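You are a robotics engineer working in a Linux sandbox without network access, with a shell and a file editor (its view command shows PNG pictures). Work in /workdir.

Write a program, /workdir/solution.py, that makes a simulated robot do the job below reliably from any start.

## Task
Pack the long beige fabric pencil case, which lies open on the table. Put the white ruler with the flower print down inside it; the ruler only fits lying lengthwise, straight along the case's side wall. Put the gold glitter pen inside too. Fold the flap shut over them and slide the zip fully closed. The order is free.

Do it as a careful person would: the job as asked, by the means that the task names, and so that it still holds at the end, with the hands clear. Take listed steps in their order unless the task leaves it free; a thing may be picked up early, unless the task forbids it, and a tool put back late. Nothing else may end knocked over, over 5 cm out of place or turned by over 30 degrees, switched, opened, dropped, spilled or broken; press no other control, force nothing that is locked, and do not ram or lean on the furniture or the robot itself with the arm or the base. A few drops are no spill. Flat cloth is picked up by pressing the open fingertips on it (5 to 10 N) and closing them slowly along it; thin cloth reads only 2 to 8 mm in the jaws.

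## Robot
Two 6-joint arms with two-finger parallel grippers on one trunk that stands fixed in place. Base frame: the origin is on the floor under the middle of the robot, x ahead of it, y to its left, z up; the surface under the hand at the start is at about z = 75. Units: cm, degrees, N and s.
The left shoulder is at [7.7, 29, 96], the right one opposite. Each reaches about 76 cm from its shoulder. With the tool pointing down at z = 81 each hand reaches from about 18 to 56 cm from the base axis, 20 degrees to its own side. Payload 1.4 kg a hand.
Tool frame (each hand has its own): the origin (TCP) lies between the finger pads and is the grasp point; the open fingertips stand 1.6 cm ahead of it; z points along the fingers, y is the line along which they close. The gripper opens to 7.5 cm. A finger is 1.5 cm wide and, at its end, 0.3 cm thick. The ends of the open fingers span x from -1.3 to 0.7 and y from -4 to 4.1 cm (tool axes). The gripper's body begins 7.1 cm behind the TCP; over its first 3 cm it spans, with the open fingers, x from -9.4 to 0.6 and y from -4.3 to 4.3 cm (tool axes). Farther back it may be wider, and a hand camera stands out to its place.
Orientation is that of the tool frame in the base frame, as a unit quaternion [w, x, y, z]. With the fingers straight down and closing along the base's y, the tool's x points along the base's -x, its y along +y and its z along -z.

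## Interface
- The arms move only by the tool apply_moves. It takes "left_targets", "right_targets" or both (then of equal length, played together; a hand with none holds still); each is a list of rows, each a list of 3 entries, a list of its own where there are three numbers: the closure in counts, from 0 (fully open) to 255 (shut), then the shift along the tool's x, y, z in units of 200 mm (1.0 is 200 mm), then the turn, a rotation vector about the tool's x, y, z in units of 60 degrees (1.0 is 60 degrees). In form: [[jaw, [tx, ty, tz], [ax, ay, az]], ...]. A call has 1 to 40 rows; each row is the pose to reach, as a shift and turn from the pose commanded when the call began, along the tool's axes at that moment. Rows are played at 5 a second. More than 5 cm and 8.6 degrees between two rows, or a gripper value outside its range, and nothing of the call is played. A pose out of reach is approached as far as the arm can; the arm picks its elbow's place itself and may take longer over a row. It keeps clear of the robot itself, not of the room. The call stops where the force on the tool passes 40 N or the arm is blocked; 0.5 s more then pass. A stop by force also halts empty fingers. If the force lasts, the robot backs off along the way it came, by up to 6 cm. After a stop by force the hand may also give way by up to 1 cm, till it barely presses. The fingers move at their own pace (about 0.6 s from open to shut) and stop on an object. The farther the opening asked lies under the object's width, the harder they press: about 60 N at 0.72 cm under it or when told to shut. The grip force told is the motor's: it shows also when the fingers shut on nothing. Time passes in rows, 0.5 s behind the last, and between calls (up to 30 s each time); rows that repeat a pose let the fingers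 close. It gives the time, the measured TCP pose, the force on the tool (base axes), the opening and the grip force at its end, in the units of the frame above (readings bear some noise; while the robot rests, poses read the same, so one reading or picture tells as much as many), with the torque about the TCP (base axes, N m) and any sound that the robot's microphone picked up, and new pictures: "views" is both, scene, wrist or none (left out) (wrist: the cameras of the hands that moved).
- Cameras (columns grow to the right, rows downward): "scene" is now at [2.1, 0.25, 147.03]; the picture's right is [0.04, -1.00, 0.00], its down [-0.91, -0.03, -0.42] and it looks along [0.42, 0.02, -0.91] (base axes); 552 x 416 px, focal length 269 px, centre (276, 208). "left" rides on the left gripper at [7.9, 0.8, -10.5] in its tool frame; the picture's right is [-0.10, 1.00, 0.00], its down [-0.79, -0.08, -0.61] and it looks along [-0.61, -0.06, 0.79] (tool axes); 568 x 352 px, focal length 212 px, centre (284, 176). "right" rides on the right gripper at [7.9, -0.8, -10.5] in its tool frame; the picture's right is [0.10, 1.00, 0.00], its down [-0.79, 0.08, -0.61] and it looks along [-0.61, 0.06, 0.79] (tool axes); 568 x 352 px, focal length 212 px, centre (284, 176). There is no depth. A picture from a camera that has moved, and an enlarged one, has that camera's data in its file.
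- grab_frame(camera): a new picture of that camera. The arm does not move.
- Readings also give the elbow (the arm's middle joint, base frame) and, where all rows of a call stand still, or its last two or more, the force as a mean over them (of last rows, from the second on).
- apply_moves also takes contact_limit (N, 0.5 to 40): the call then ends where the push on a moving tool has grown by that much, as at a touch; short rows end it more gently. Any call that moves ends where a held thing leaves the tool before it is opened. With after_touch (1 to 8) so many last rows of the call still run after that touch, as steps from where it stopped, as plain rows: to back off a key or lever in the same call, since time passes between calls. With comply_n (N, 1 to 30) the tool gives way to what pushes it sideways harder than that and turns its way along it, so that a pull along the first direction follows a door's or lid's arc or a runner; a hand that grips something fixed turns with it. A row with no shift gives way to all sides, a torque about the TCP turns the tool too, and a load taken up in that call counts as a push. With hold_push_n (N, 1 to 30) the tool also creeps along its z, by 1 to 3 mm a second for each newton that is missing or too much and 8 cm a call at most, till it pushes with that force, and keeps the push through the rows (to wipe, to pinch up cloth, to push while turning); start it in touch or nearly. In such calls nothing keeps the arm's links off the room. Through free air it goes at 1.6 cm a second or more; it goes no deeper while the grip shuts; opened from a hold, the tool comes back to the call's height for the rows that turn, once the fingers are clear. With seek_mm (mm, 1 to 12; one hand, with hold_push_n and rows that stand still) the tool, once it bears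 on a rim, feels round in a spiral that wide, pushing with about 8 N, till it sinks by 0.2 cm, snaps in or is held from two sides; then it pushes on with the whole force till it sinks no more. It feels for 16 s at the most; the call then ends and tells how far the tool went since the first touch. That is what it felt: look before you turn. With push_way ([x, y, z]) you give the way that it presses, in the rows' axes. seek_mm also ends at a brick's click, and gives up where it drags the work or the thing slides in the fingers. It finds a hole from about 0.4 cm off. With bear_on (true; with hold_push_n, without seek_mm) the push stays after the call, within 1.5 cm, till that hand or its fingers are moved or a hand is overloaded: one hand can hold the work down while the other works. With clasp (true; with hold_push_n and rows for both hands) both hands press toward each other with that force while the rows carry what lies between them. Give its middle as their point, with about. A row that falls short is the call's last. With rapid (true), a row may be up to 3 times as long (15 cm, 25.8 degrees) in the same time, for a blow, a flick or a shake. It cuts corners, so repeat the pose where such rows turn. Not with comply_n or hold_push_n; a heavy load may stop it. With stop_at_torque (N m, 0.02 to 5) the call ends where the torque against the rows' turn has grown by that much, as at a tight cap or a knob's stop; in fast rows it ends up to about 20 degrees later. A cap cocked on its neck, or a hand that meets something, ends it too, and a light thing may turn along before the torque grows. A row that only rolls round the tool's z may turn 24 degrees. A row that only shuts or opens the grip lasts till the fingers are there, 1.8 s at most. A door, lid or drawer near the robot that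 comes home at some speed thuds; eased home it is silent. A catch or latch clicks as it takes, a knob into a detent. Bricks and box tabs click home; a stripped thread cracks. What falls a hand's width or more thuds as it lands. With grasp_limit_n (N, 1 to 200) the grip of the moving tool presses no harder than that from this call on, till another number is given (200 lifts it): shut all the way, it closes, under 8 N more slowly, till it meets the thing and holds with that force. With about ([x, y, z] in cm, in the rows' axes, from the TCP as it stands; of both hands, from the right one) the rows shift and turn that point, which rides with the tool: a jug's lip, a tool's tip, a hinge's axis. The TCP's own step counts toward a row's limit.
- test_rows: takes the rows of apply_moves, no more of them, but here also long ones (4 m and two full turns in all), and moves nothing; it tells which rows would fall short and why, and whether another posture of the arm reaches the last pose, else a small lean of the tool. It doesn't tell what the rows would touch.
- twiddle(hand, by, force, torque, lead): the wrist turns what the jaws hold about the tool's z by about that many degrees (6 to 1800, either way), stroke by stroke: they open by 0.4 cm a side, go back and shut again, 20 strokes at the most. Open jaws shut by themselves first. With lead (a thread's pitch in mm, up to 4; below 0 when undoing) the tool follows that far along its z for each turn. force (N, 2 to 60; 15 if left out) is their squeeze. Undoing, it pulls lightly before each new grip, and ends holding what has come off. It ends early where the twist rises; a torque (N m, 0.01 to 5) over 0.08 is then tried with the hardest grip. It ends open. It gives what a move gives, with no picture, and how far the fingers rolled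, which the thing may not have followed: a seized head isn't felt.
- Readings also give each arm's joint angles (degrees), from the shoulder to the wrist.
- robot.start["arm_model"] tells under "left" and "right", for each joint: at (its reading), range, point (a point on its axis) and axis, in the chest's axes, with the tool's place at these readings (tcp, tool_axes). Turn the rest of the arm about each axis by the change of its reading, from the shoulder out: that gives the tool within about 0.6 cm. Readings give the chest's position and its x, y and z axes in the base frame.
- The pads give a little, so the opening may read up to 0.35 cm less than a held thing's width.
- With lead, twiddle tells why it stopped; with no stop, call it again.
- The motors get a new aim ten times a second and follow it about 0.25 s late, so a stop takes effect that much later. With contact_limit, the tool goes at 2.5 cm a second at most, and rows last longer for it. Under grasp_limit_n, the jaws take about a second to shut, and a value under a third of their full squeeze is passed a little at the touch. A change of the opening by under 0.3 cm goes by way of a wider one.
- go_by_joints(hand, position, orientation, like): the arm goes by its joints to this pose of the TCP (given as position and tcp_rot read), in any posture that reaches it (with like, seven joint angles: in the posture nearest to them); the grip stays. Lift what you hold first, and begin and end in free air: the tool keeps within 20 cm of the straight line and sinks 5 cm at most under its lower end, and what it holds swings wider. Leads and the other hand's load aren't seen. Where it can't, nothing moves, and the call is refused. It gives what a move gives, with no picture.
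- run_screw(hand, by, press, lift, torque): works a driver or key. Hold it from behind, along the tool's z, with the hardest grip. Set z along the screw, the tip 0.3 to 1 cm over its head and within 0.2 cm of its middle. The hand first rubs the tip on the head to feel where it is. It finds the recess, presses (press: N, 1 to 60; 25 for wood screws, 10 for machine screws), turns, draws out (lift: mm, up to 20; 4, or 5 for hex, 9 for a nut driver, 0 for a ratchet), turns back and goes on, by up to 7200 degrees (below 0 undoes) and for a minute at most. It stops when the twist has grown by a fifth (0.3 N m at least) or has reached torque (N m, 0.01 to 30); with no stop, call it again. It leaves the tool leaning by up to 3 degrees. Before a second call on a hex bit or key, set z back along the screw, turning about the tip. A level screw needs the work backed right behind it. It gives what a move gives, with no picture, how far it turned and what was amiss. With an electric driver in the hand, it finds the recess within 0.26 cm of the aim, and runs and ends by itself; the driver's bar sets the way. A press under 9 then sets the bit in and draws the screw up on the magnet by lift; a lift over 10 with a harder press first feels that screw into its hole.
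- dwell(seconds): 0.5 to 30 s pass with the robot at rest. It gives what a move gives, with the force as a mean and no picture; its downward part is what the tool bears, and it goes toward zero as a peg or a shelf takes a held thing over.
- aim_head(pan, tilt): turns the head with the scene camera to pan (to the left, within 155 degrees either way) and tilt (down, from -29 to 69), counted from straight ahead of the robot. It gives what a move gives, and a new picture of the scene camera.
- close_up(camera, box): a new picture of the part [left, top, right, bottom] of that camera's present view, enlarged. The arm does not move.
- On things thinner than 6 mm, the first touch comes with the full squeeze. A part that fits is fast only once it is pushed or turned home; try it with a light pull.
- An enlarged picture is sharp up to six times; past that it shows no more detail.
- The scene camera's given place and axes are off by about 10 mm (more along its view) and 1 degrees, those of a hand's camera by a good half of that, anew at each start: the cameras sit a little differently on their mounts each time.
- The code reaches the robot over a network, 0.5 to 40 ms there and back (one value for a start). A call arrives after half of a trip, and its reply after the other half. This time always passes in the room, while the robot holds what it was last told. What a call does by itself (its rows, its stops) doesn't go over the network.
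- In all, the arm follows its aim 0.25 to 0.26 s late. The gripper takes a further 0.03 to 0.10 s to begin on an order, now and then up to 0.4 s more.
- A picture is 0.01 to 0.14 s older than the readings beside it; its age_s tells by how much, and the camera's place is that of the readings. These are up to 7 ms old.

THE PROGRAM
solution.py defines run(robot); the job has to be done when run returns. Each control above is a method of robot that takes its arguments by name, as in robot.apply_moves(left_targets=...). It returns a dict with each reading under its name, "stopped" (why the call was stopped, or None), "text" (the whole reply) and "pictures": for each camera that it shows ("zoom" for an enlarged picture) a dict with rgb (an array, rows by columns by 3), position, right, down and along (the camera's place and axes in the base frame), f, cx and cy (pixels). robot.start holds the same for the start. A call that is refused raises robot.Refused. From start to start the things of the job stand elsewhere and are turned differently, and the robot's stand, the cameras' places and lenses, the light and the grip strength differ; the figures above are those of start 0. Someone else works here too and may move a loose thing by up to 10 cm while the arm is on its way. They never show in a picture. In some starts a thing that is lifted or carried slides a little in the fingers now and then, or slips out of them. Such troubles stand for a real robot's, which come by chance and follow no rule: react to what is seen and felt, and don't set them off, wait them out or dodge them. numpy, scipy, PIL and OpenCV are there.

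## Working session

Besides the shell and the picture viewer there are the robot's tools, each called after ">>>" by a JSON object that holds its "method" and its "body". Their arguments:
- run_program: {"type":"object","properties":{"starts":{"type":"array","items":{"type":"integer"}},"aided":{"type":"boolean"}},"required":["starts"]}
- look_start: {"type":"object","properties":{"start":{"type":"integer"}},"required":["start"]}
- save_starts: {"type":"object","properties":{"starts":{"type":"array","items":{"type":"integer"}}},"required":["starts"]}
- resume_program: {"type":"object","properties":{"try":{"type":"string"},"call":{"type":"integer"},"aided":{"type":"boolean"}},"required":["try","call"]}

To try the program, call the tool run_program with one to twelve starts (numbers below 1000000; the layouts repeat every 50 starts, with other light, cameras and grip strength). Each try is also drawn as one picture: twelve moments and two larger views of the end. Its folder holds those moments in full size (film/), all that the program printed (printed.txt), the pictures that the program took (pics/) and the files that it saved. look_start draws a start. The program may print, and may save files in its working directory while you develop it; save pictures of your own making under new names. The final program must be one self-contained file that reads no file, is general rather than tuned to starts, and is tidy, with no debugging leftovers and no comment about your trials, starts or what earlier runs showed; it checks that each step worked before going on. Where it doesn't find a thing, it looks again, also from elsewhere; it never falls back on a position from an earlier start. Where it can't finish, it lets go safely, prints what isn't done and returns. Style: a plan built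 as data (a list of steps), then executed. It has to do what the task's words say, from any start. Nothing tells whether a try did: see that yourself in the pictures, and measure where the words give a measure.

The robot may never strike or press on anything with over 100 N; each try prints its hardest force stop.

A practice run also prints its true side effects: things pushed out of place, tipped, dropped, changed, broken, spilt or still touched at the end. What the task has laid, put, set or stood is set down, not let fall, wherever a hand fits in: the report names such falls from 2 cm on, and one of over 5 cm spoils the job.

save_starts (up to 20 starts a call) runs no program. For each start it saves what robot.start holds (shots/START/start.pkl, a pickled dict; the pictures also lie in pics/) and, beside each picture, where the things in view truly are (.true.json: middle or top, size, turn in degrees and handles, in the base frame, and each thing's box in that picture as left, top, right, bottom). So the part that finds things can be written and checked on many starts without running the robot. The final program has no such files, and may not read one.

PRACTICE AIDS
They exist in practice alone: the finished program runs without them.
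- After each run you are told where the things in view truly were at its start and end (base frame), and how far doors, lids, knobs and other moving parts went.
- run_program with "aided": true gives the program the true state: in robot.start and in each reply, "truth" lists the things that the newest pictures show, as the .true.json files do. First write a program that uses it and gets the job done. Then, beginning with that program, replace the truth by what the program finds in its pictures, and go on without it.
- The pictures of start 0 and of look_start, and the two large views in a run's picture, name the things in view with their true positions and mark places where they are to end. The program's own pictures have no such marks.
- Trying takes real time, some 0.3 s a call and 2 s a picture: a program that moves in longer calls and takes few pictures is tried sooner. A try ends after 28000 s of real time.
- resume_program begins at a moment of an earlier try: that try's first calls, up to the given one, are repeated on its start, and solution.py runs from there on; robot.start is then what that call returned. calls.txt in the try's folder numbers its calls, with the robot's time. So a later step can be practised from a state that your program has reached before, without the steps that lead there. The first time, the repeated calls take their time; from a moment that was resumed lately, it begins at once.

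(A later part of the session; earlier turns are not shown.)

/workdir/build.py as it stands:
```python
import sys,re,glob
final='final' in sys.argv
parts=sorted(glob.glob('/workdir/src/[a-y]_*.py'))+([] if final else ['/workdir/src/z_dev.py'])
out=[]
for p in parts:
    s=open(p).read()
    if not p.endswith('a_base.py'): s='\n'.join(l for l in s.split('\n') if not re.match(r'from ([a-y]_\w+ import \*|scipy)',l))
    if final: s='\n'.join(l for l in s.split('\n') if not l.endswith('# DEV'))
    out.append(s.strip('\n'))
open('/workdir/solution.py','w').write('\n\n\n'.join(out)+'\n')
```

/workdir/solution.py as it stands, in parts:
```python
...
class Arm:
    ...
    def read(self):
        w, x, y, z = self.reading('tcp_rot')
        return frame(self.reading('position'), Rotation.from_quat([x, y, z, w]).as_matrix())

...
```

```bash
cd /workdir && cat src/d_find.py
```

```text
from c_arm import *
from scipy.optimize import least_squares

# ---------------------------------------- finding the things

LYING, PROPPED = [1, 1, 0.25, 0.7, 0.7, 3], [1, 1, 0.4, 5, 2, 3]  # how far a thing's pose may be from the guess


def best(ways):
    """The way with the highest rating, which is its first entry."""
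    return max(ways, key=lambda way: way[0])


def heading(pose):
    return np.degrees(np.arctan2(pose[1, 0], pose[0, 0]))


def level(pose):
    """The pose without its tilt."""
    return shift(*pose[:3, 3]) @ turn(z=heading(pose))


def is_propped(pose):
    """Tells whether a thing in this pose is off the desk, at least with one end."""
    return pose[2, 3] > DESK + 1


class Job:
    """What is known of the robot and of the things on the desk."""

    def __init__(self, robot):
        self.robot, self.reply = robot, robot.start
        self.arms = [Arm(self, side) for side in SIDES]
        self.loose = ['case', 'ruler', 'pen']
        self.places, self.shapes = {}, dict(SHAPES)
        self.home = None  # where the case lay before the hands touched it
        self.shots = []  # the hands' pictures of it there, each after its arm and joint angles
        self.slider = None  # points between which the fingers last had the slider
        self.scenes, self.scene_error = [], np.eye(4)  # the scene camera's views straight ahead

    def other(self, arm):
        return self.arms[1 - self.arms.index(arm)]


def box_around(view, points, margin, least):
    """The part of the picture around these points, for a close-up at least this many pixels wide."""
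    pixels, size = view.project(points), np.array(view.clear.shape[::-1])
    half = size * np.clip(max(np.ptp(pixels, axis=0) / size) * margin, least / size[0], 1) / 2
    middle = np.clip((pixels.min(0) + pixels.max(0)) / 2, half, size - half)
    return np.r_[middle - half, middle + half].astype(int).tolist()


def is_background(job, pose):
    """Tells whether this place still looks as it did at first, when none of the things lay there."""
    first, now = job.scenes[0], job.scenes[-1]
    pixels = first.project(carry(pose, np.mgrid[-5:6, -1:1:9j, 0:1][..., 0].T))
    change = np.where(first.sees(pixels), norm(sample(now.soft - first.soft, pixels), axis=2), np.inf)
    return np.median(change.max(0)) < 50


def find_on_desk(job, view, name):
    """The thing's place in the scene camera's view, checked in a close-up, or None."""
    last, found = job.places.get(name), []
    yaws, flips = (np.arange(0, 360, 6), (0, 180)) if name == 'case' else (np.arange(0, 180, 4), (0,))
    if name == 'case' and last is not None:
        yaws, flips = heading(last) + np.arange(-60, 61, 6), (0,)
    for tone, shape in itertools.product((BRIGHT, WARM), SHAPES[name]):
        rough = [hit for y in (-30, 0, 30)
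                 for hit in rough_places(view, tone, shape, shift(42, y, DESK), (20, 15), yaws, 3, 0.3)]
        for score, guess in sorted(rough, key=lambda hit: -hit[0])[:3]:
            box = box_around(view, carry(guess, CORNERS[name]), 1.6, 110)
            close = View(job.robot.close_up(camera='scene', box=box)['pictures']['zoom'])
            quality, pose = best(search(close, shape, guess @ turn(z=flip), [1, 1, 0.01, 0.01, 0.01, 4], 2)
                                 for flip in flips)
            moved = 0 if last is None else apart(last, pose)[0]
            doubt = np.clip(moved - 13, 0, 12) / 100 + 0.5 * (moved > 9 and is_background(job, pose))
            found.append((quality + score - doubt, pose))
            if found[-1][0] > 1.7:
                break
        print('survey', name, np.round([f[0] for f in found], 2))  # DEV
        if best(found)[0] > 1.5:
            break
    rating, pose = best(found)
    return pose if rating > 1.4 else None


def resting(case, pose):
    """The pose that the ruler takes if it is let down from this one onto the desk and the case."""
    flat = shift(*pose[:2, 3], DESK) @ turn(z=heading(pose))
    skin = carry(inv(flat) @ case, SKIN)
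    under = np.vstack([skin[(abs(skin) < RULER.max(0))[:, :2].all(1)], RULER * [1, 1, 0]])
    slopes = np.mgrid[-0.6:0.6:41j, -0.3:0.3:7j].reshape(2, -1).T
    heights = (under[:, 2] - slopes @ under[:, :2].T).max(1) + 0.2 * norm(slopes, axis=1)
    tilt, roll = np.degrees(np.arctan(slopes[heights.argmin()]))
    return flat @ shift(z=heights.min()) @ turn(y=-tilt) @ turn(x=roll)


def ruler_fits(view, case, near):
    """Fits (quality, pose) of the ruler to white things near this place, as it would rest there.

    A fit straight along the case counts for less, since the case's own top can look alike.
    """
    eye, margins = view.pose[:3, 3], prism(range(-7, 8), [(-1.25, 0.2), (1.25, 0.2)])
    middle = shift(*near[:2, 3], DESK)
    for _, flat in rough_places(view, BLUE, [RULER + 2.5 * UP], middle, (13, 13), range(0, 180, 4), 3):
        ray = flat[:3, 3] + 2.5 * UP - eye
        for height in DESK + np.array([0, 1.5, 2.5, 3.5, 4.5]):
            guess = frame(eye + ray * (height - eye[2]) / ray[2], flat[:3, :3])
            guess = resting(case, guess) if height > DESK else guess
            if abs(guess[2, 3] - height) < 0.9:
                quality, pose = refine(view, [RULER], guess, [1.5, 1, 0.25, 4, 2, 4])
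                red, _, blue = np.median(sample(view.soft, view.project(carry(pose, margins))), 0)
                if blue > 0.85 * red:
                    yield quality - 0.2 * (abs(carry(inv(case) @ pose, margins)[:, 1]) < 4).all(), pose


def ruler_at_case(job, near):
    """The pose of the ruler on or at the case, near this place, as a hand's camera shows it; or None."""
    case = job.places['case']
    for arm in job.arms:
        with contextlib.suppress(Trouble):
            arm.travel(viewpoints(arm, shift(*near[:2, 3], DESK + 2), 1)[0])
            view = arm.look()
            arm.park()
            quality, pose = max(ruler_fits(view, case, near), key=lambda found: found[0], default=(0, case))
            dev_prop(job, arm, 'ruler', view, quality, pose, near)  # DEV
            if quality > 0.75:
                return pose if is_propped(pose) else level(pose)
    return None


def new_gold(view, case, old, old_case):
    """How much each pixel has turned golden, from 0 to 1, since the old view from about the same place."""
    def tones(image):
        return np.log(cv2.GaussianBlur(image, (0, 0), 1.2) + 12) @ np.float32([(1, 6, 12), (1, 0, -12), (1, -6, 0)]) / 3

    def aligned(pose, z):
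        square = prism((-9, 9), [(-3, z), (3, z)])
        corners = np.float32([old.project(carry(old_case, square)), view.project(carry(pose, square))])
        return tones(cv2.warpPerspective(old.rgb, cv2.getPerspectiveTransform(*corners), view.clear.shape[::-1]))

    now, by_case, by_desk = tones(view.rgb), aligned(case, 3.5), aligned(old_case, 0.5)
    change = np.min([norm(now - np.roll(then, step, (0, 1)), axis=2)
                     for then in (by_case, by_desk) for step in itertools.product((-2, 0, 2), repeat=2)], 0)
    fabric = np.median(sample(by_case, view.project(carry(case, prism(range(-8, 9), [(1.2, 4)]))))[:, 1])
    golden = np.clip(1 + (now[..., 1] - max(fabric, 0.6)) / 0.3, 0, 1)
    return cv2.GaussianBlur(np.clip(4 * change - 0.3, 0, 1) * golden, (0, 0), 2)


def likeliest_pen(votes):
    """The mean vote and the pose of the pen that has the most votes(points) along it, in the case's frame."""
    def rated(lines):
        points = lines[:, None, :3] + np.linspace(-7, 7, 22)[:, None] * unit(lines[:, None, 3:])
        return votes(points).mean(1) - abs(points[..., 2] - points[..., 2].clip(PEN_RADIUS, 7)).max(1)

    random = np.random.default_rng(0)
    grid = np.mgrid[-20:20:0.5, -15:15:0.5, 0.5:7:0.5].reshape(3, 80, -1).T
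    a, b = random.choice(grid.reshape(-1, 3)[np.argsort(-votes(grid).ravel())[:400]], (2, 6000))
    lines = np.c_[a + random.uniform(size=(len(a), 1)) * (b - a), unit(b - a)][norm(b - a, axis=1) > 2]
    for size in np.geomspace(1.5, 0.1, 12):
        lines = np.repeat(lines[np.argsort(-rated(lines))[:30]], 50, 0)
        lines += size * random.normal(size=lines.shape) * np.repeat([0.3, 0.05], 3)
        lines[:, :3] += size * random.normal(size=(len(lines), 1)) * lines[:, 3:]
    rating, (x, y, z, *way) = best(zip(rated(lines), lines))
    yaw, tilt = np.degrees([np.arctan2(way[1], way[0]), np.arcsin(unit(way)[2])])
    if abs(tilt) < 8 and z < CASE_TOP + PEN_RADIUS:
        z, tilt = CASE_TOP * (z > 2.6) + PEN_RADIUS, 0
    return rating, shift(x, y, z) @ turn(z=yaw) @ turn(y=-tilt) @ shift(z=-PEN_RADIUS)


def behind_case(eye, points):
    """Tells, in the case's frame, which of the points it hides from the eye."""
    x, y, _ = np.moveaxis(points + (eye - points) * (3.6 - points[..., 2:]) / (eye[2] - points[..., 2:]), -1, 0)
    through_slot, over_case = (abs(x) < 7.9) & (abs(y + 1.6) < 1.7), (abs(x) < 9.2) & (abs(y + 0.6) < 3)
    return (points[..., 2] < 3.6) & np.where((abs(points[..., :2]) < [9.2, 2.4]).all(-1), ~through_slot, over_case)


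def pen_at_case(job):
    """The pose of the pen on, at or in the case, from what is new in a hand's views of the case; or None."""
    def votes(points):
        total, count = 0.3, 1
        for view, case, gold in looks:
            pixels = view.project(carry(case, points))
            seen = view.sees(pixels) & ~behind_case(carry(inv(case), view.pose[:3, 3]), points)
            total, count = total + seen * sample(gold, pixels), count + seen
        return total / count

    arm, looks = min(job.arms, key=lambda arm: norm(arm_root(arm.side) - job.home[:3, 3])), []
    for _, angles, picture in [shot for shot in job.shots if shot[0] is arm]:
        tool = place(arm.side, angles + arm.offsets)
        arm.travel(tool)
        old, view = hand_view(picture, tool, arm.mount, 7.5), arm.look()
        _, old_case = search(old, OPEN_CASE, job.home, LYING, 2)
        quality, case = search(view, OPEN_CASE, job.places['case'], LYING, 2)
        if quality > 0.6:
            looks.append((view, case, new_gold(view, case, old, old_case)))
    arm.park()
    rating, pose = likeliest_pen(votes)
    dev_pen(job, looks, rating, pose if looks else None)  # DEV
    return job.places['case'] @ pose if rating > 0.55 else None


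def is_at_case(job, pose):
    """Tells whether a thing that lay or fell here may be touching the case."""
    axis = carry(inv(job.places['case']) @ pose, prism(range(-8, 9, 2), [(0, 0)]))
    return (abs(axis[:, :2] - [1.5, -0.8]) < [14, 7]).all(1).any()


def is_at_slot(job, pose, within):
    """Tells whether a thing in this pose has its middle, seen from above, this near to that of the opening."""
    return (abs((inv(job.places['case']) @ pose)[:2, 3] - [0, -1]) < within).all()


def look_at_case(job, found, last):
    """Mends what the scene camera has found, if the thing being packed may have landed on the case or behind it."""
    if 'ruler' in job.loose:
        near = [pose for pose in (job.places['ruler'], last['ruler']) if is_at_case(job, pose)]
        pose = ruler_at_case(job, near[0]) if near else None
        if pose is not None:
            found['ruler'] = job.places['ruler'] = pose
    elif 'pen' in job.loose and (found['pen'] is None or is_propped(last['pen']) and is_at_case(job, last['pen'])):
        pose = pen_at_case(job)
        if pose is None:
            return
        low = carry(pose, CORNERS['pen'])[:, 2].max() < DESK + CASE_TOP
        if not is_at_slot(job, pose, 3 if low else (1.5, 1.2)):
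            found['pen'] = job.places['pen'] = pose
        elif found['pen'] is None:
            job.places['pen'] = pose


def survey(job):
    """Finds the loose things with the scene camera, turning the head if one is missing."""
    for arm in job.arms:
        arm.park()
    found, last = {}, dict(job.places)
    for pan, tilt in ((0, 62), (25, 55), (-25, 55)):
        view = View(job.robot.aim_head(pan=pan, tilt=tilt)['pictures']['scene'])
        job.scenes += [] if pan else [view]
        for arm in job.arms:
            view.hide_balls(arm.balls(arm.pose))
        for name in job.loose:
            if found.get(name) is None:
                found[name] = find_on_desk(job, view, name)
            if found[name] is not None:
                view.hide(carry(found[name], CORNERS[name]), 1)
                job.places[name] = job.scene_error @ found[name]
        if all(found[name] is not None for name in job.loose):
            break
    if job.home is not None and len(job.loose) > 1:
        look_at_case(job, found, last)
    for name in [name for name in job.loose if found[name] is None]:
        require(job.home is not None and name != 'case' and is_at_slot(job, job.places[name], 3),
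                f'the {name} is not seen on the desk')
        print(f'The {name} fell at the opening of the case and is not on the desk: it is taken to be inside.')
        job.loose.remove(name)


def viewpoints(arm, case, count=5):
    """Poses that show the arm the whole case, with joint angles as unlike as can be."""
    poses = [shift(*case[:3, 3]) @ turn(x, y) @ turn(z=z) @ hand(-3.5, 0, 14.5)
             for x in range(-45, 46, 15) for y in range(-45, 46, 15) for z in range(0, 360, 30) if np.hypot(x, y) < 55]
    poses = [pose for pose in poses if arm.height(pose) > 9.5 and arm.ease([pose]) > 10]
    require(poses, f'the {arm.side} hand can get no view of the case')
    angles = np.array([arm.joints(pose) for pose in poses]) * [1, 1, 1, 1, 1, 0.5]
    chosen = [int(np.argmin([pose[2, 2] for pose in poses]))]
    while len(chosen) < count:
        chosen.append(int(norm(angles[:, None] - angles[chosen], axis=2).min(1).argmax()))
    return [poses[k] for k in sorted(chosen, key=lambda k: angles[k, 5])]


def calibrate(job):
    """Measures the hand cameras' places and the joints' offsets from views of the case, and the case's place."""
    shots = []
    for arm in job.arms:
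        for pose in viewpoints(arm, job.places['case']):
            arm.travel(pose)
            shots.append((arm, arm.angles, arm.picture()))
        arm.park()
        arm.mount, quality = find_mount(arm.side, [picture for owner, _, picture in shots if owner is arm])
        print('mount', round(quality, 2))  # DEV
        require(quality > 0.6, f'the {arm.side} camera does not show its fingers')

    def sightings(case, offsets, spread, span):
        for arm, angles, picture in shots:
            k = job.arms.index(arm)
            tool = place(arm.side, angles + offsets[k])
            quality, pose = search(hand_view(picture, tool, arm.mount, 7.5), OPEN_CASE, case, spread, span)
            yield quality, k, angles, inv(tool) @ pose

    def misses(x):
        case = guess @ shift(*x[12:14]) @ turn(z=x[14])
        for quality, k, angles, seen in found:
            miss = shift(z=-2) @ inv(case) @ place(job.arms[k].side, angles + x[6 * k:6 * k + 6]) @ seen @ shift(z=2)
            trust = np.clip(5 * quality - 3.5, 0.05, 1)
            yield trust * np.r_[miss[:3, 3] / 0.2, rotation_vector(miss) / [1.2, 0.7, 0.4]]

    ends = [job.places['case'] @ turn(z=z) for z in (0, 180)]
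    found, guess = max(((list(sightings(case, np.zeros((2, 6)), [2, 2, 1, 3, 3, 4], 5)), case) for case in ends),
                       key=lambda pair: sum(sighting[0] for sighting in pair[0]))
    prior = np.r_[np.tile([0.8, 1.8, 2.0, 2.3, 1.2, 2.0], 2), 1.5, 1.5, 2.0]
    for again in (True, False):
        x = least_squares(lambda x: np.r_[np.ravel(list(misses(x))), x / prior], np.zeros(15), loss='soft_l1').x
        case, offsets = guess @ shift(*x[12:14]) @ turn(z=x[14]), x[:12].reshape(2, 6)
        print('calibration', x.round(1), 'q', np.round([f[0] for f in found], 2), 'res', np.sqrt(np.mean(np.square(list(misses(x))), 1)).round(1))  # DEV
        if again:
            found = list(sightings(case, offsets, [0.5, 0.5, 0.5, 2, 2, 1.5], 0.6))
    require(np.median([sighting[0] for sighting in found]) > 0.8 and np.median(np.abs(list(misses(x)))) < 1.5,
            'the views of the case do not agree')
    job.scene_error = shift(*case[:3, 3] - guess[:3, 3])
    job.places = {name: job.scene_error @ pose for name, pose in job.places.items()} | {'case': case}
    job.home, job.shots = case, shots
    for arm, own in zip(job.arms, offsets):
        arm.offsets = own
        arm.goal = arm.pose


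def sight(job, arm, name, span=3.0):
    """Takes the thing's place from the hand's camera. Returns the view and the first of its shapes that fits."""
    view, propped = arm.look(), name == 'ruler' and is_propped(job.places[name])
    if arm.load:
        view.hide(carry(arm.pose @ arm.held, CORNERS[arm.load]), 8)
    view.hide_balls(job.other(arm).balls(job.other(arm).pose))
    spread = PROPPED if propped else LYING
    fits = [(*search(view, shape, job.places[name], spread, span), shape) for shape in job.shapes[name]]
    quality, pose, shape = next(found for found in fits if found[0] > best(fits)[0] - 0.18)
    dev_sight(job, arm, name, view, quality, pose, shape)  # DEV
    require(quality > 0.7, f'the {name} is not where it was')
    job.places[name] = pose if propped else level(pose)
    return view, shape


def sight_by_case(job, arm, name, span):
    """Takes the place of a thing that rests on the case from that of the case, if enough of it is in view."""
    on_case = inv(job.places['case']) @ job.places[name]
    with contextlib.suppress(Trouble):
        sight(job, arm, 'case', span)
    job.places[name] = job.places['case'] @ on_case


def measure_load(arm, viewer, spread):
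    """Measures, with the viewer's camera, how the thing lies in the arm's hand."""
    view = viewer.look()
    if viewer is not arm:
        view.hide(carry(arm.pose, fingers(arm.gap)))
    quality, pose = refine(view, SHAPES[arm.load][0], arm.pose @ arm.held, spread, 20)
    dev_load(arm, view, quality, pose)  # DEV
    require(quality > 0.6, f'the {arm.load} is not seen in the hand')
    arm.held = inv(arm.pose) @ pose
```

```bash
cd /workdir && cat src/e_carry.py; cat exp_zip.py; cat mkexp.sh; ls runs | tail -8
```

```text
from d_find import *

# ---------------------------------------- picking up and carrying

CARRY_HEIGHT = 7.0
PITCHES = (-10, 0, 10, 20, 30)
Grasp = collections.namedtuple('Grasp', 'along width force')
GRASPS = {'ruler': Grasp(0.0, 3.0, 18), 'pen': Grasp(-4.5, 1.0, 25)}
LEANS = {'ruler': (0,), 'pen': (0, -26, 26)}  # sideways, to get the fingers down beside the case
BODY_BOX, FLAP_BOX, RING_BOX = np.array([[(-9.2, -2.4, -1.0), (9.2, 2.4, 4.8)], [(-9.2, -4.0, 2.0), (9.2, -2.4, 4.8)],
                                         [(9.2, -1.9, -1.0), (12.8, 2.1, 3.8)]])


def clearance(job, pose, gap):
    """How far a hand in this pose, with its jaws at this gap, stays from the case, its open flap and its ring."""
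    local = carry(inv(job.places['case']) @ pose, np.vstack([fingers(gap), Arm.HOUSING]))
    return min(norm(local - np.clip(local, *box), axis=1).min() for box in (BODY_BOX, FLAP_BOX, RING_BOX))


def clear_of_ring(job, name):
    """The shift along the case that takes the thing out from under the key ring, if it lies there."""
    case, free = job.places['case'], RING_BOX[1, 0] + 1.8
    footprint = np.mgrid[-1:1:17j, -1:1:3j, 0:1].reshape(3, -1).T * CORNERS[name].max(0)
    x, y, z = carry(inv(case) @ job.places[name], footprint).T
    return shift(*case[:3, 0] * (free - x[(x > 8) & (abs(y) < 3) & (z < 1.5)].min(initial=free)))


def room_around(job, name, pose):
    """How far a thing in this pose is from the other things, seen from above."""
    def axis(pose):
        return carry(pose, np.outer(np.linspace(-8, 8, 9), [1, 0, 0]))[:, :2]

    return min(cdist(axis(pose), axis(job.places[other])).min() for other in job.loose if other != name)


def over_thing(along, z, pitch, lean):
    """The hand this high over its grip, in the thing's frame; it leans sideways about the pen's axis."""
    return shift(z=PEN_RADIUS) @ turn(x=lean) @ hand(along, 0, z - PEN_RADIUS, pitch)


def opening(name, lying, lean):
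    """How far apart the fingers are as they come down round the thing."""
    return 4.7 if name == 'ruler' else 2.3 if lean or is_propped(lying) else 3.5


def rate_pick(job, arm, name, lying, along, pitch, lean=0):
    """How well the arm can grip a thing that lies so, or 2 cm farther off, at this point along it."""
    poses = [lying @ over_thing(along - back, z, pitch, lean) for back, z in ((0, 0), (0, -1), (2, 4), (3, 10))]
    outward = poses[0][:3, 3] - arm_root(arm.side)
    ease = min(arm.ease(poses), max(arm.ease([shift(*2 * unit(outward)) @ poses[0]]), -40))
    room, above = (clearance(job, shift(z=z) @ poses[0], opening(name, lying, lean))
                   for z in (0, 1.5 * is_propped(lying)))
    return ease - abs(pitch) / 2 - abs(lean) / 2 - 6 * max(1.5 - room, 0) if above > 0.15 else -np.inf


def pick(job, arm, name, flip, along, pitch, lean=0):
    """Grips the thing across its width with the fingertips on the desk, and lifts it."""
    grasp, propped = GRASPS[name], is_propped(job.places[name])
    look = sight_by_case if propped and name == 'pen' else sight
    job.places[name] = job.places[name] @ turn(z=flip)

    def above(z, back=0):
        return job.places[name] @ over_thing(along - back, z, pitch, lean)

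    arm.aim_jaws(7.5)
    arm.travel(above(10, 3))
    look(job, arm, name, 5)
    hover = (3.5, 2) if clearance(job, above(3.5, 2), 7.5) > 1.5 else (6.5, 1)
    print('hover', hover, round(clearance(job, above(3.5, 2), 7.5), 1), round(clearance(job, above(0), opening(name, job.places[name], lean)), 1))  # DEV
    arm.settle(above(*hover))
    look(job, arm, name, 3)
    require(apart(arm.goal, above(*hover))[0] < 1.5, f'the {name} has moved')
    arm.grip(opening(name, job.places[name], lean))
    arm.settle(above(1.5))
    if look is sight:
        arm.line(above(-0.4), step=0.6, free=False)
        arm.press(0.7, 0.4 if propped else 1.5)
    else:
        arm.line(above(0), step=0.6, free=False)
    arm.grip(0, grasp.force)
    require(abs(arm.gap - grasp.width) < 0.4, f'the fingers missed the {name}')
    arm.load, arm.held, arm.width = name, inv(hand(along, 0, 0, pitch)), arm.gap
    note(job, 'gripped', arm)  # DEV
    low, high = (clear_of_ring(job, name) @ above(z) for z in (1.1, CARRY_HEIGHT))
    print('aside', apart(low, above(1.1))[0].round(1))  # DEV
    arm.follow(between(arm.goal, above(1.1), 0.7, 5) + between(above(1.1), low, 1, 5) + between(low, high, 2, 5))
    note(job, 'lifted', arm)  # DEV
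    require(arm.holds, f'the {name} slipped out')


def pick_anyhow(job, name):
    """Picks the thing up wherever it is best gripped; by its very end only as a last resort. Returns the arm."""
    end = CORNERS[name][:, 0].max() - 0.9
    costs = {0: 0, -3: 3, 3: 3, -5.5: 5.5, 5.5: 5.5, -end: 40, end: 40}
    ways = itertools.product(job.arms, (0, 180), costs, PITCHES, LEANS[name])
    rating, arm, *way = best((rate_pick(job, arm, name, job.places[name] @ turn(z=flip), along, *angles) - costs[along],
                              arm, flip, along, *angles) for arm, flip, along, *angles in ways)
    print('relay', name, rating, arm.side, way)  # DEV
    require(rating > -np.inf, f'the {name} is out of reach')
    pick(job, arm, name, *way)
    return arm


def clutter(job, spot, eye=None):
    """How much the desk's colours stand out at and around a thing in this spot: under it, or behind it for the eye."""
    points = carry(spot, np.mgrid[-10:11, -4:5, 0:1].reshape(3, -1).T)
    if eye is not None:
        points = eye + (points - eye) * (eye[2] - DESK) / np.maximum(eye[2] - points[:, 2:], 0.1)
    colours = sample(job.scenes[-1].soft, job.scenes[-1].project(carry(inv(job.scene_error), points)))
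    return abs(colours - np.median(colours, 0)).max(1)


def set_down(job, arm, rate=lambda spot: 0):
    """Lays what the hand holds on a bare part of the desk."""
    name = arm.load

    def rated(spot, lean):
        pose = spot @ turn(x=lean) @ inv(arm.held)
        pose = shift(z=-arm.height(pose)) @ pose
        ease = arm.ease([pose, shift(z=CARRY_HEIGHT) @ pose])
        if ease < 0 or clearance(job, pose, arm.gap) < 1:
            return -np.inf, spot, pose
        return ease + rate(spot) - clutter(job, spot).max() / 3 - apart(pose, arm.pose)[0] / 4, spot, pose

    lean = min((0, 65, -65), key=lambda lean: (turn(x=lean) @ inv(arm.held))[2, 2])
    spots = [shift(x, y, DESK) @ turn(z=z)
             for x in range(34, 47, 4) for y in range(-28, 29, 4) for z in range(0, 360, 30)]
    rating, spot, pose = best(rated(spot, lean) for spot in spots if room_around(job, name, spot) > 9)
    print('set down', name, round(rating) if rating > -1e9 else rating, spot[:2, 3], round(heading(spot)), lean)  # DEV
    require(rating > -np.inf, f'there is no place to lay the {name}')
    arm.travel(shift(z=CARRY_HEIGHT) @ pose)
    arm.line(shift(z=0.5) @ pose)
    arm.press(0.4, 2.5)
    arm.load, job.places[name] = None, spot
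    arm.grip(arm.gap + 1.5)
    arm.line(shift(z=CARRY_HEIGHT + 2) @ pose)
    arm.park()


def choose_way(job, name, puts):
    """The best of the puts (rating, arm, pitch, ...), with the end to pick the thing by.

    Where the thing rests on the case, or none goes well with the way it lies, it is first laid where one does.
    """
    def rated(lying):
        return best((put[0] + rate_pick(job, put[1], name, lying @ turn(z=flip), GRASPS[name].along, put[2])
                     - abs(heading(lying @ turn(z=flip))) / 30, flip, put) for put in puts for flip in (0, 180))

    puts = [put for put in puts if put[0] > -np.inf]
    require(puts, 'the case is out of reach')
    if is_propped(job.places[name]) or rated(job.places[name])[0] < -15:
        set_down(job, pick_anyhow(job, name), lambda spot: rated(spot)[0])
    rating, flip, put = rated(job.places[name])
    print(name, 'plan', round(rating), flip, put[1].side, put[2:])  # DEV
    return flip, *put[1:]


def on_edge(giver):
    """From the ruler's frame to one whose z runs across its face toward the hand that takes it from the giver."""
    return shift(z=0.1) @ turn(x=90 * SIDES[giver.side])


def face_grip(pitch):
    """The grip on the faces of the ruler on edge, just under its upper edge."""
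    return hand(-4, 0, 0.35, pitch)


def meeting_place(job, giver, gives, taker, takes):
    """Where both hands, gripping so, can hold the ruler: near where it lies, and over the bare desk."""
    def rated(pose):
        near = norm(pose[:2, 3] - job.places['ruler'][:2, 3]) / 3 + 3 * max(9 - room_around(job, 'ruler', pose), 0)
        grips = [(giver, [pose @ gives, pose @ gives @ shift(x=1, z=-9)]),
                 (taker, [pose @ takes, pose @ takes @ shift(z=-8)])]
        if min(carry(poses[0], arm.HOUSING)[:, 2].min() for arm, poses in grips) < DESK + 6.5:
            return -np.inf, pose
        behind = clutter(job, pose, (grips[0][1][1] @ giver.mount)[:3, 3]).mean()
        return min(arm.ease(poses) for arm, poses in grips) - near - behind / 4, pose

    rating, pose = best(rated(shift(x, y, DESK + z) @ turn(z=yaw) @ turn(y=-tilt) @ turn(x=-roll * SIDES[giver.side]))
                        for z in (8.5, 12) for x in (42, 37, 47) for y in range(-30, 31, 6) for yaw in (0, -20, 20)
                        for tilt in (0, -15, 15) for roll in (45, 33, 57))
    print('meeting', rating, pose[:3, 3], rotation_vector(pose).round(), 'room', room_around(job, 'ruler', pose))  # DEV
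    require(rating > -np.inf, 'the hands can not meet')
    return pose


def take_ruler(job, giver, flip, pitch, taker_pitch):
    """Picks the ruler up by its edges and passes it to the other hand, which grips its faces."""
    taker, takes = job.other(giver), on_edge(giver) @ face_grip(taker_pitch)
    meeting = meeting_place(job, giver, hand(0, 0, 0, pitch), taker, takes)
    waiting, sign = meeting @ takes @ shift(z=-8), SIDES[taker.side]
    waiting[1, 3] = sign * max(sign * waiting[1, 3], sign * job.places['ruler'][1, 3] + 24, sign * meeting[1, 3] + 18)
    taker.aim_jaws(2.5)
    if taker.ease([waiting]) > 0:
        taker.travel(waiting)
    pick(job, giver, 'ruler', flip, 0, pitch)
    giver.travel(meeting @ inv(giver.held))
    measure_load(giver, giver, [1, 0.03, 0.2, 0.3, 4, 0.3])
    taker.travel(giver.pose @ giver.held @ takes @ shift(z=-8))
    require(giver.holds, 'the ruler slipped out')
    grip = giver.pose @ giver.held @ takes
    taker.settle(grip @ shift(z=-2.5), 0.3)
    taker.settle(grip, step=1.0)
    note(job, 'met', giver)  # DEV
    taker.grip(0.9)
    with contextlib.suppress(Trouble):
        taker.grip(0, 25)
    if taker.gap > 0.3:
        taker.grip(0)
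    require(0.05 < taker.gap < 0.3, 'the second hand missed the ruler')
    taker.load, taker.held, taker.width = 'ruler', inv(takes), taker.gap
    giver.load = None
    giver.grip(6)
    note(job, 'taken', taker)  # DEV
    giver.aim_jaws(7.5)
    giver.line(giver.goal @ shift(z=-4), giver.goal @ shift(x=1, z=-9))
    measure_load(taker, giver, [1, 0.6, 0.3, 1, 1, 4])
    giver.park()
    return taker


real_push = Station.push
STATE = {'n': 0}
def push(self, force, along=0):
    real_push(self, force, along)
    if along:
        STATE['n'] += 1
        if STATE['n'] in (1, 3, 5):
            if STATE['n'] != 3:
                with contextlib.suppress(Trouble):
                    real_push(self, 0 * DRAW); self.arm.grip(2.2); self.rise(); self.arm.grip(0)
            raise Trouble('on purpose')
Station.push = push
real_clear = clear_hands
def lift_flap(job):
    truth(job); print('AFTERCLEAR flap', KNOWN['pencil case flap']['now'])
    if STATE['n'] in (1, 3) and STATE.get('done') != STATE['n']:
        STATE['done'] = STATE['n']
        x = 5
        s = max(stations(job, job.arms, UPRIGHT, [(x, -1, 8.5), (x, -1, 4)], PRESS), key=lambda s: s.rating)
        s.go_over(0, 0); s.touch(0, [(x, -0.3, 6), (x, -0.3, 3.7)], 1.5)
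        with contextlib.suppress(Trouble):
            s.arm.grip(0.8); s.arm.line(s.at(x, -2.2 if STATE['n'] == 1 else -1.2, 2.8), step=0.3, free=False)
        s.rise(); s.arm.park(); survey(job); truth(job); print('LIFTED flap', KNOWN['pencil case flap']['now'])
PLAN = PLAN[:2] + [PLAN[4], PLAN[5][:3] + ([clear_hands, survey, lift_flap, fold_flap],)] + PLAN[6:]
cd /workdir; python build.py; echo "DROPS=$1; WHAT=$2" >> solution.py; cat exp_drop.py >> solution.py
063_start1421
063_start541
064_start1416
064_start1420
064_start1421
064_start1424
064_start1436
064_start541
```

```bash
cd /workdir && python build.py && python -c "import ast;ast.parse(open('solution.py').read())" && cp -r src src_065
```

```text
(no output)
```

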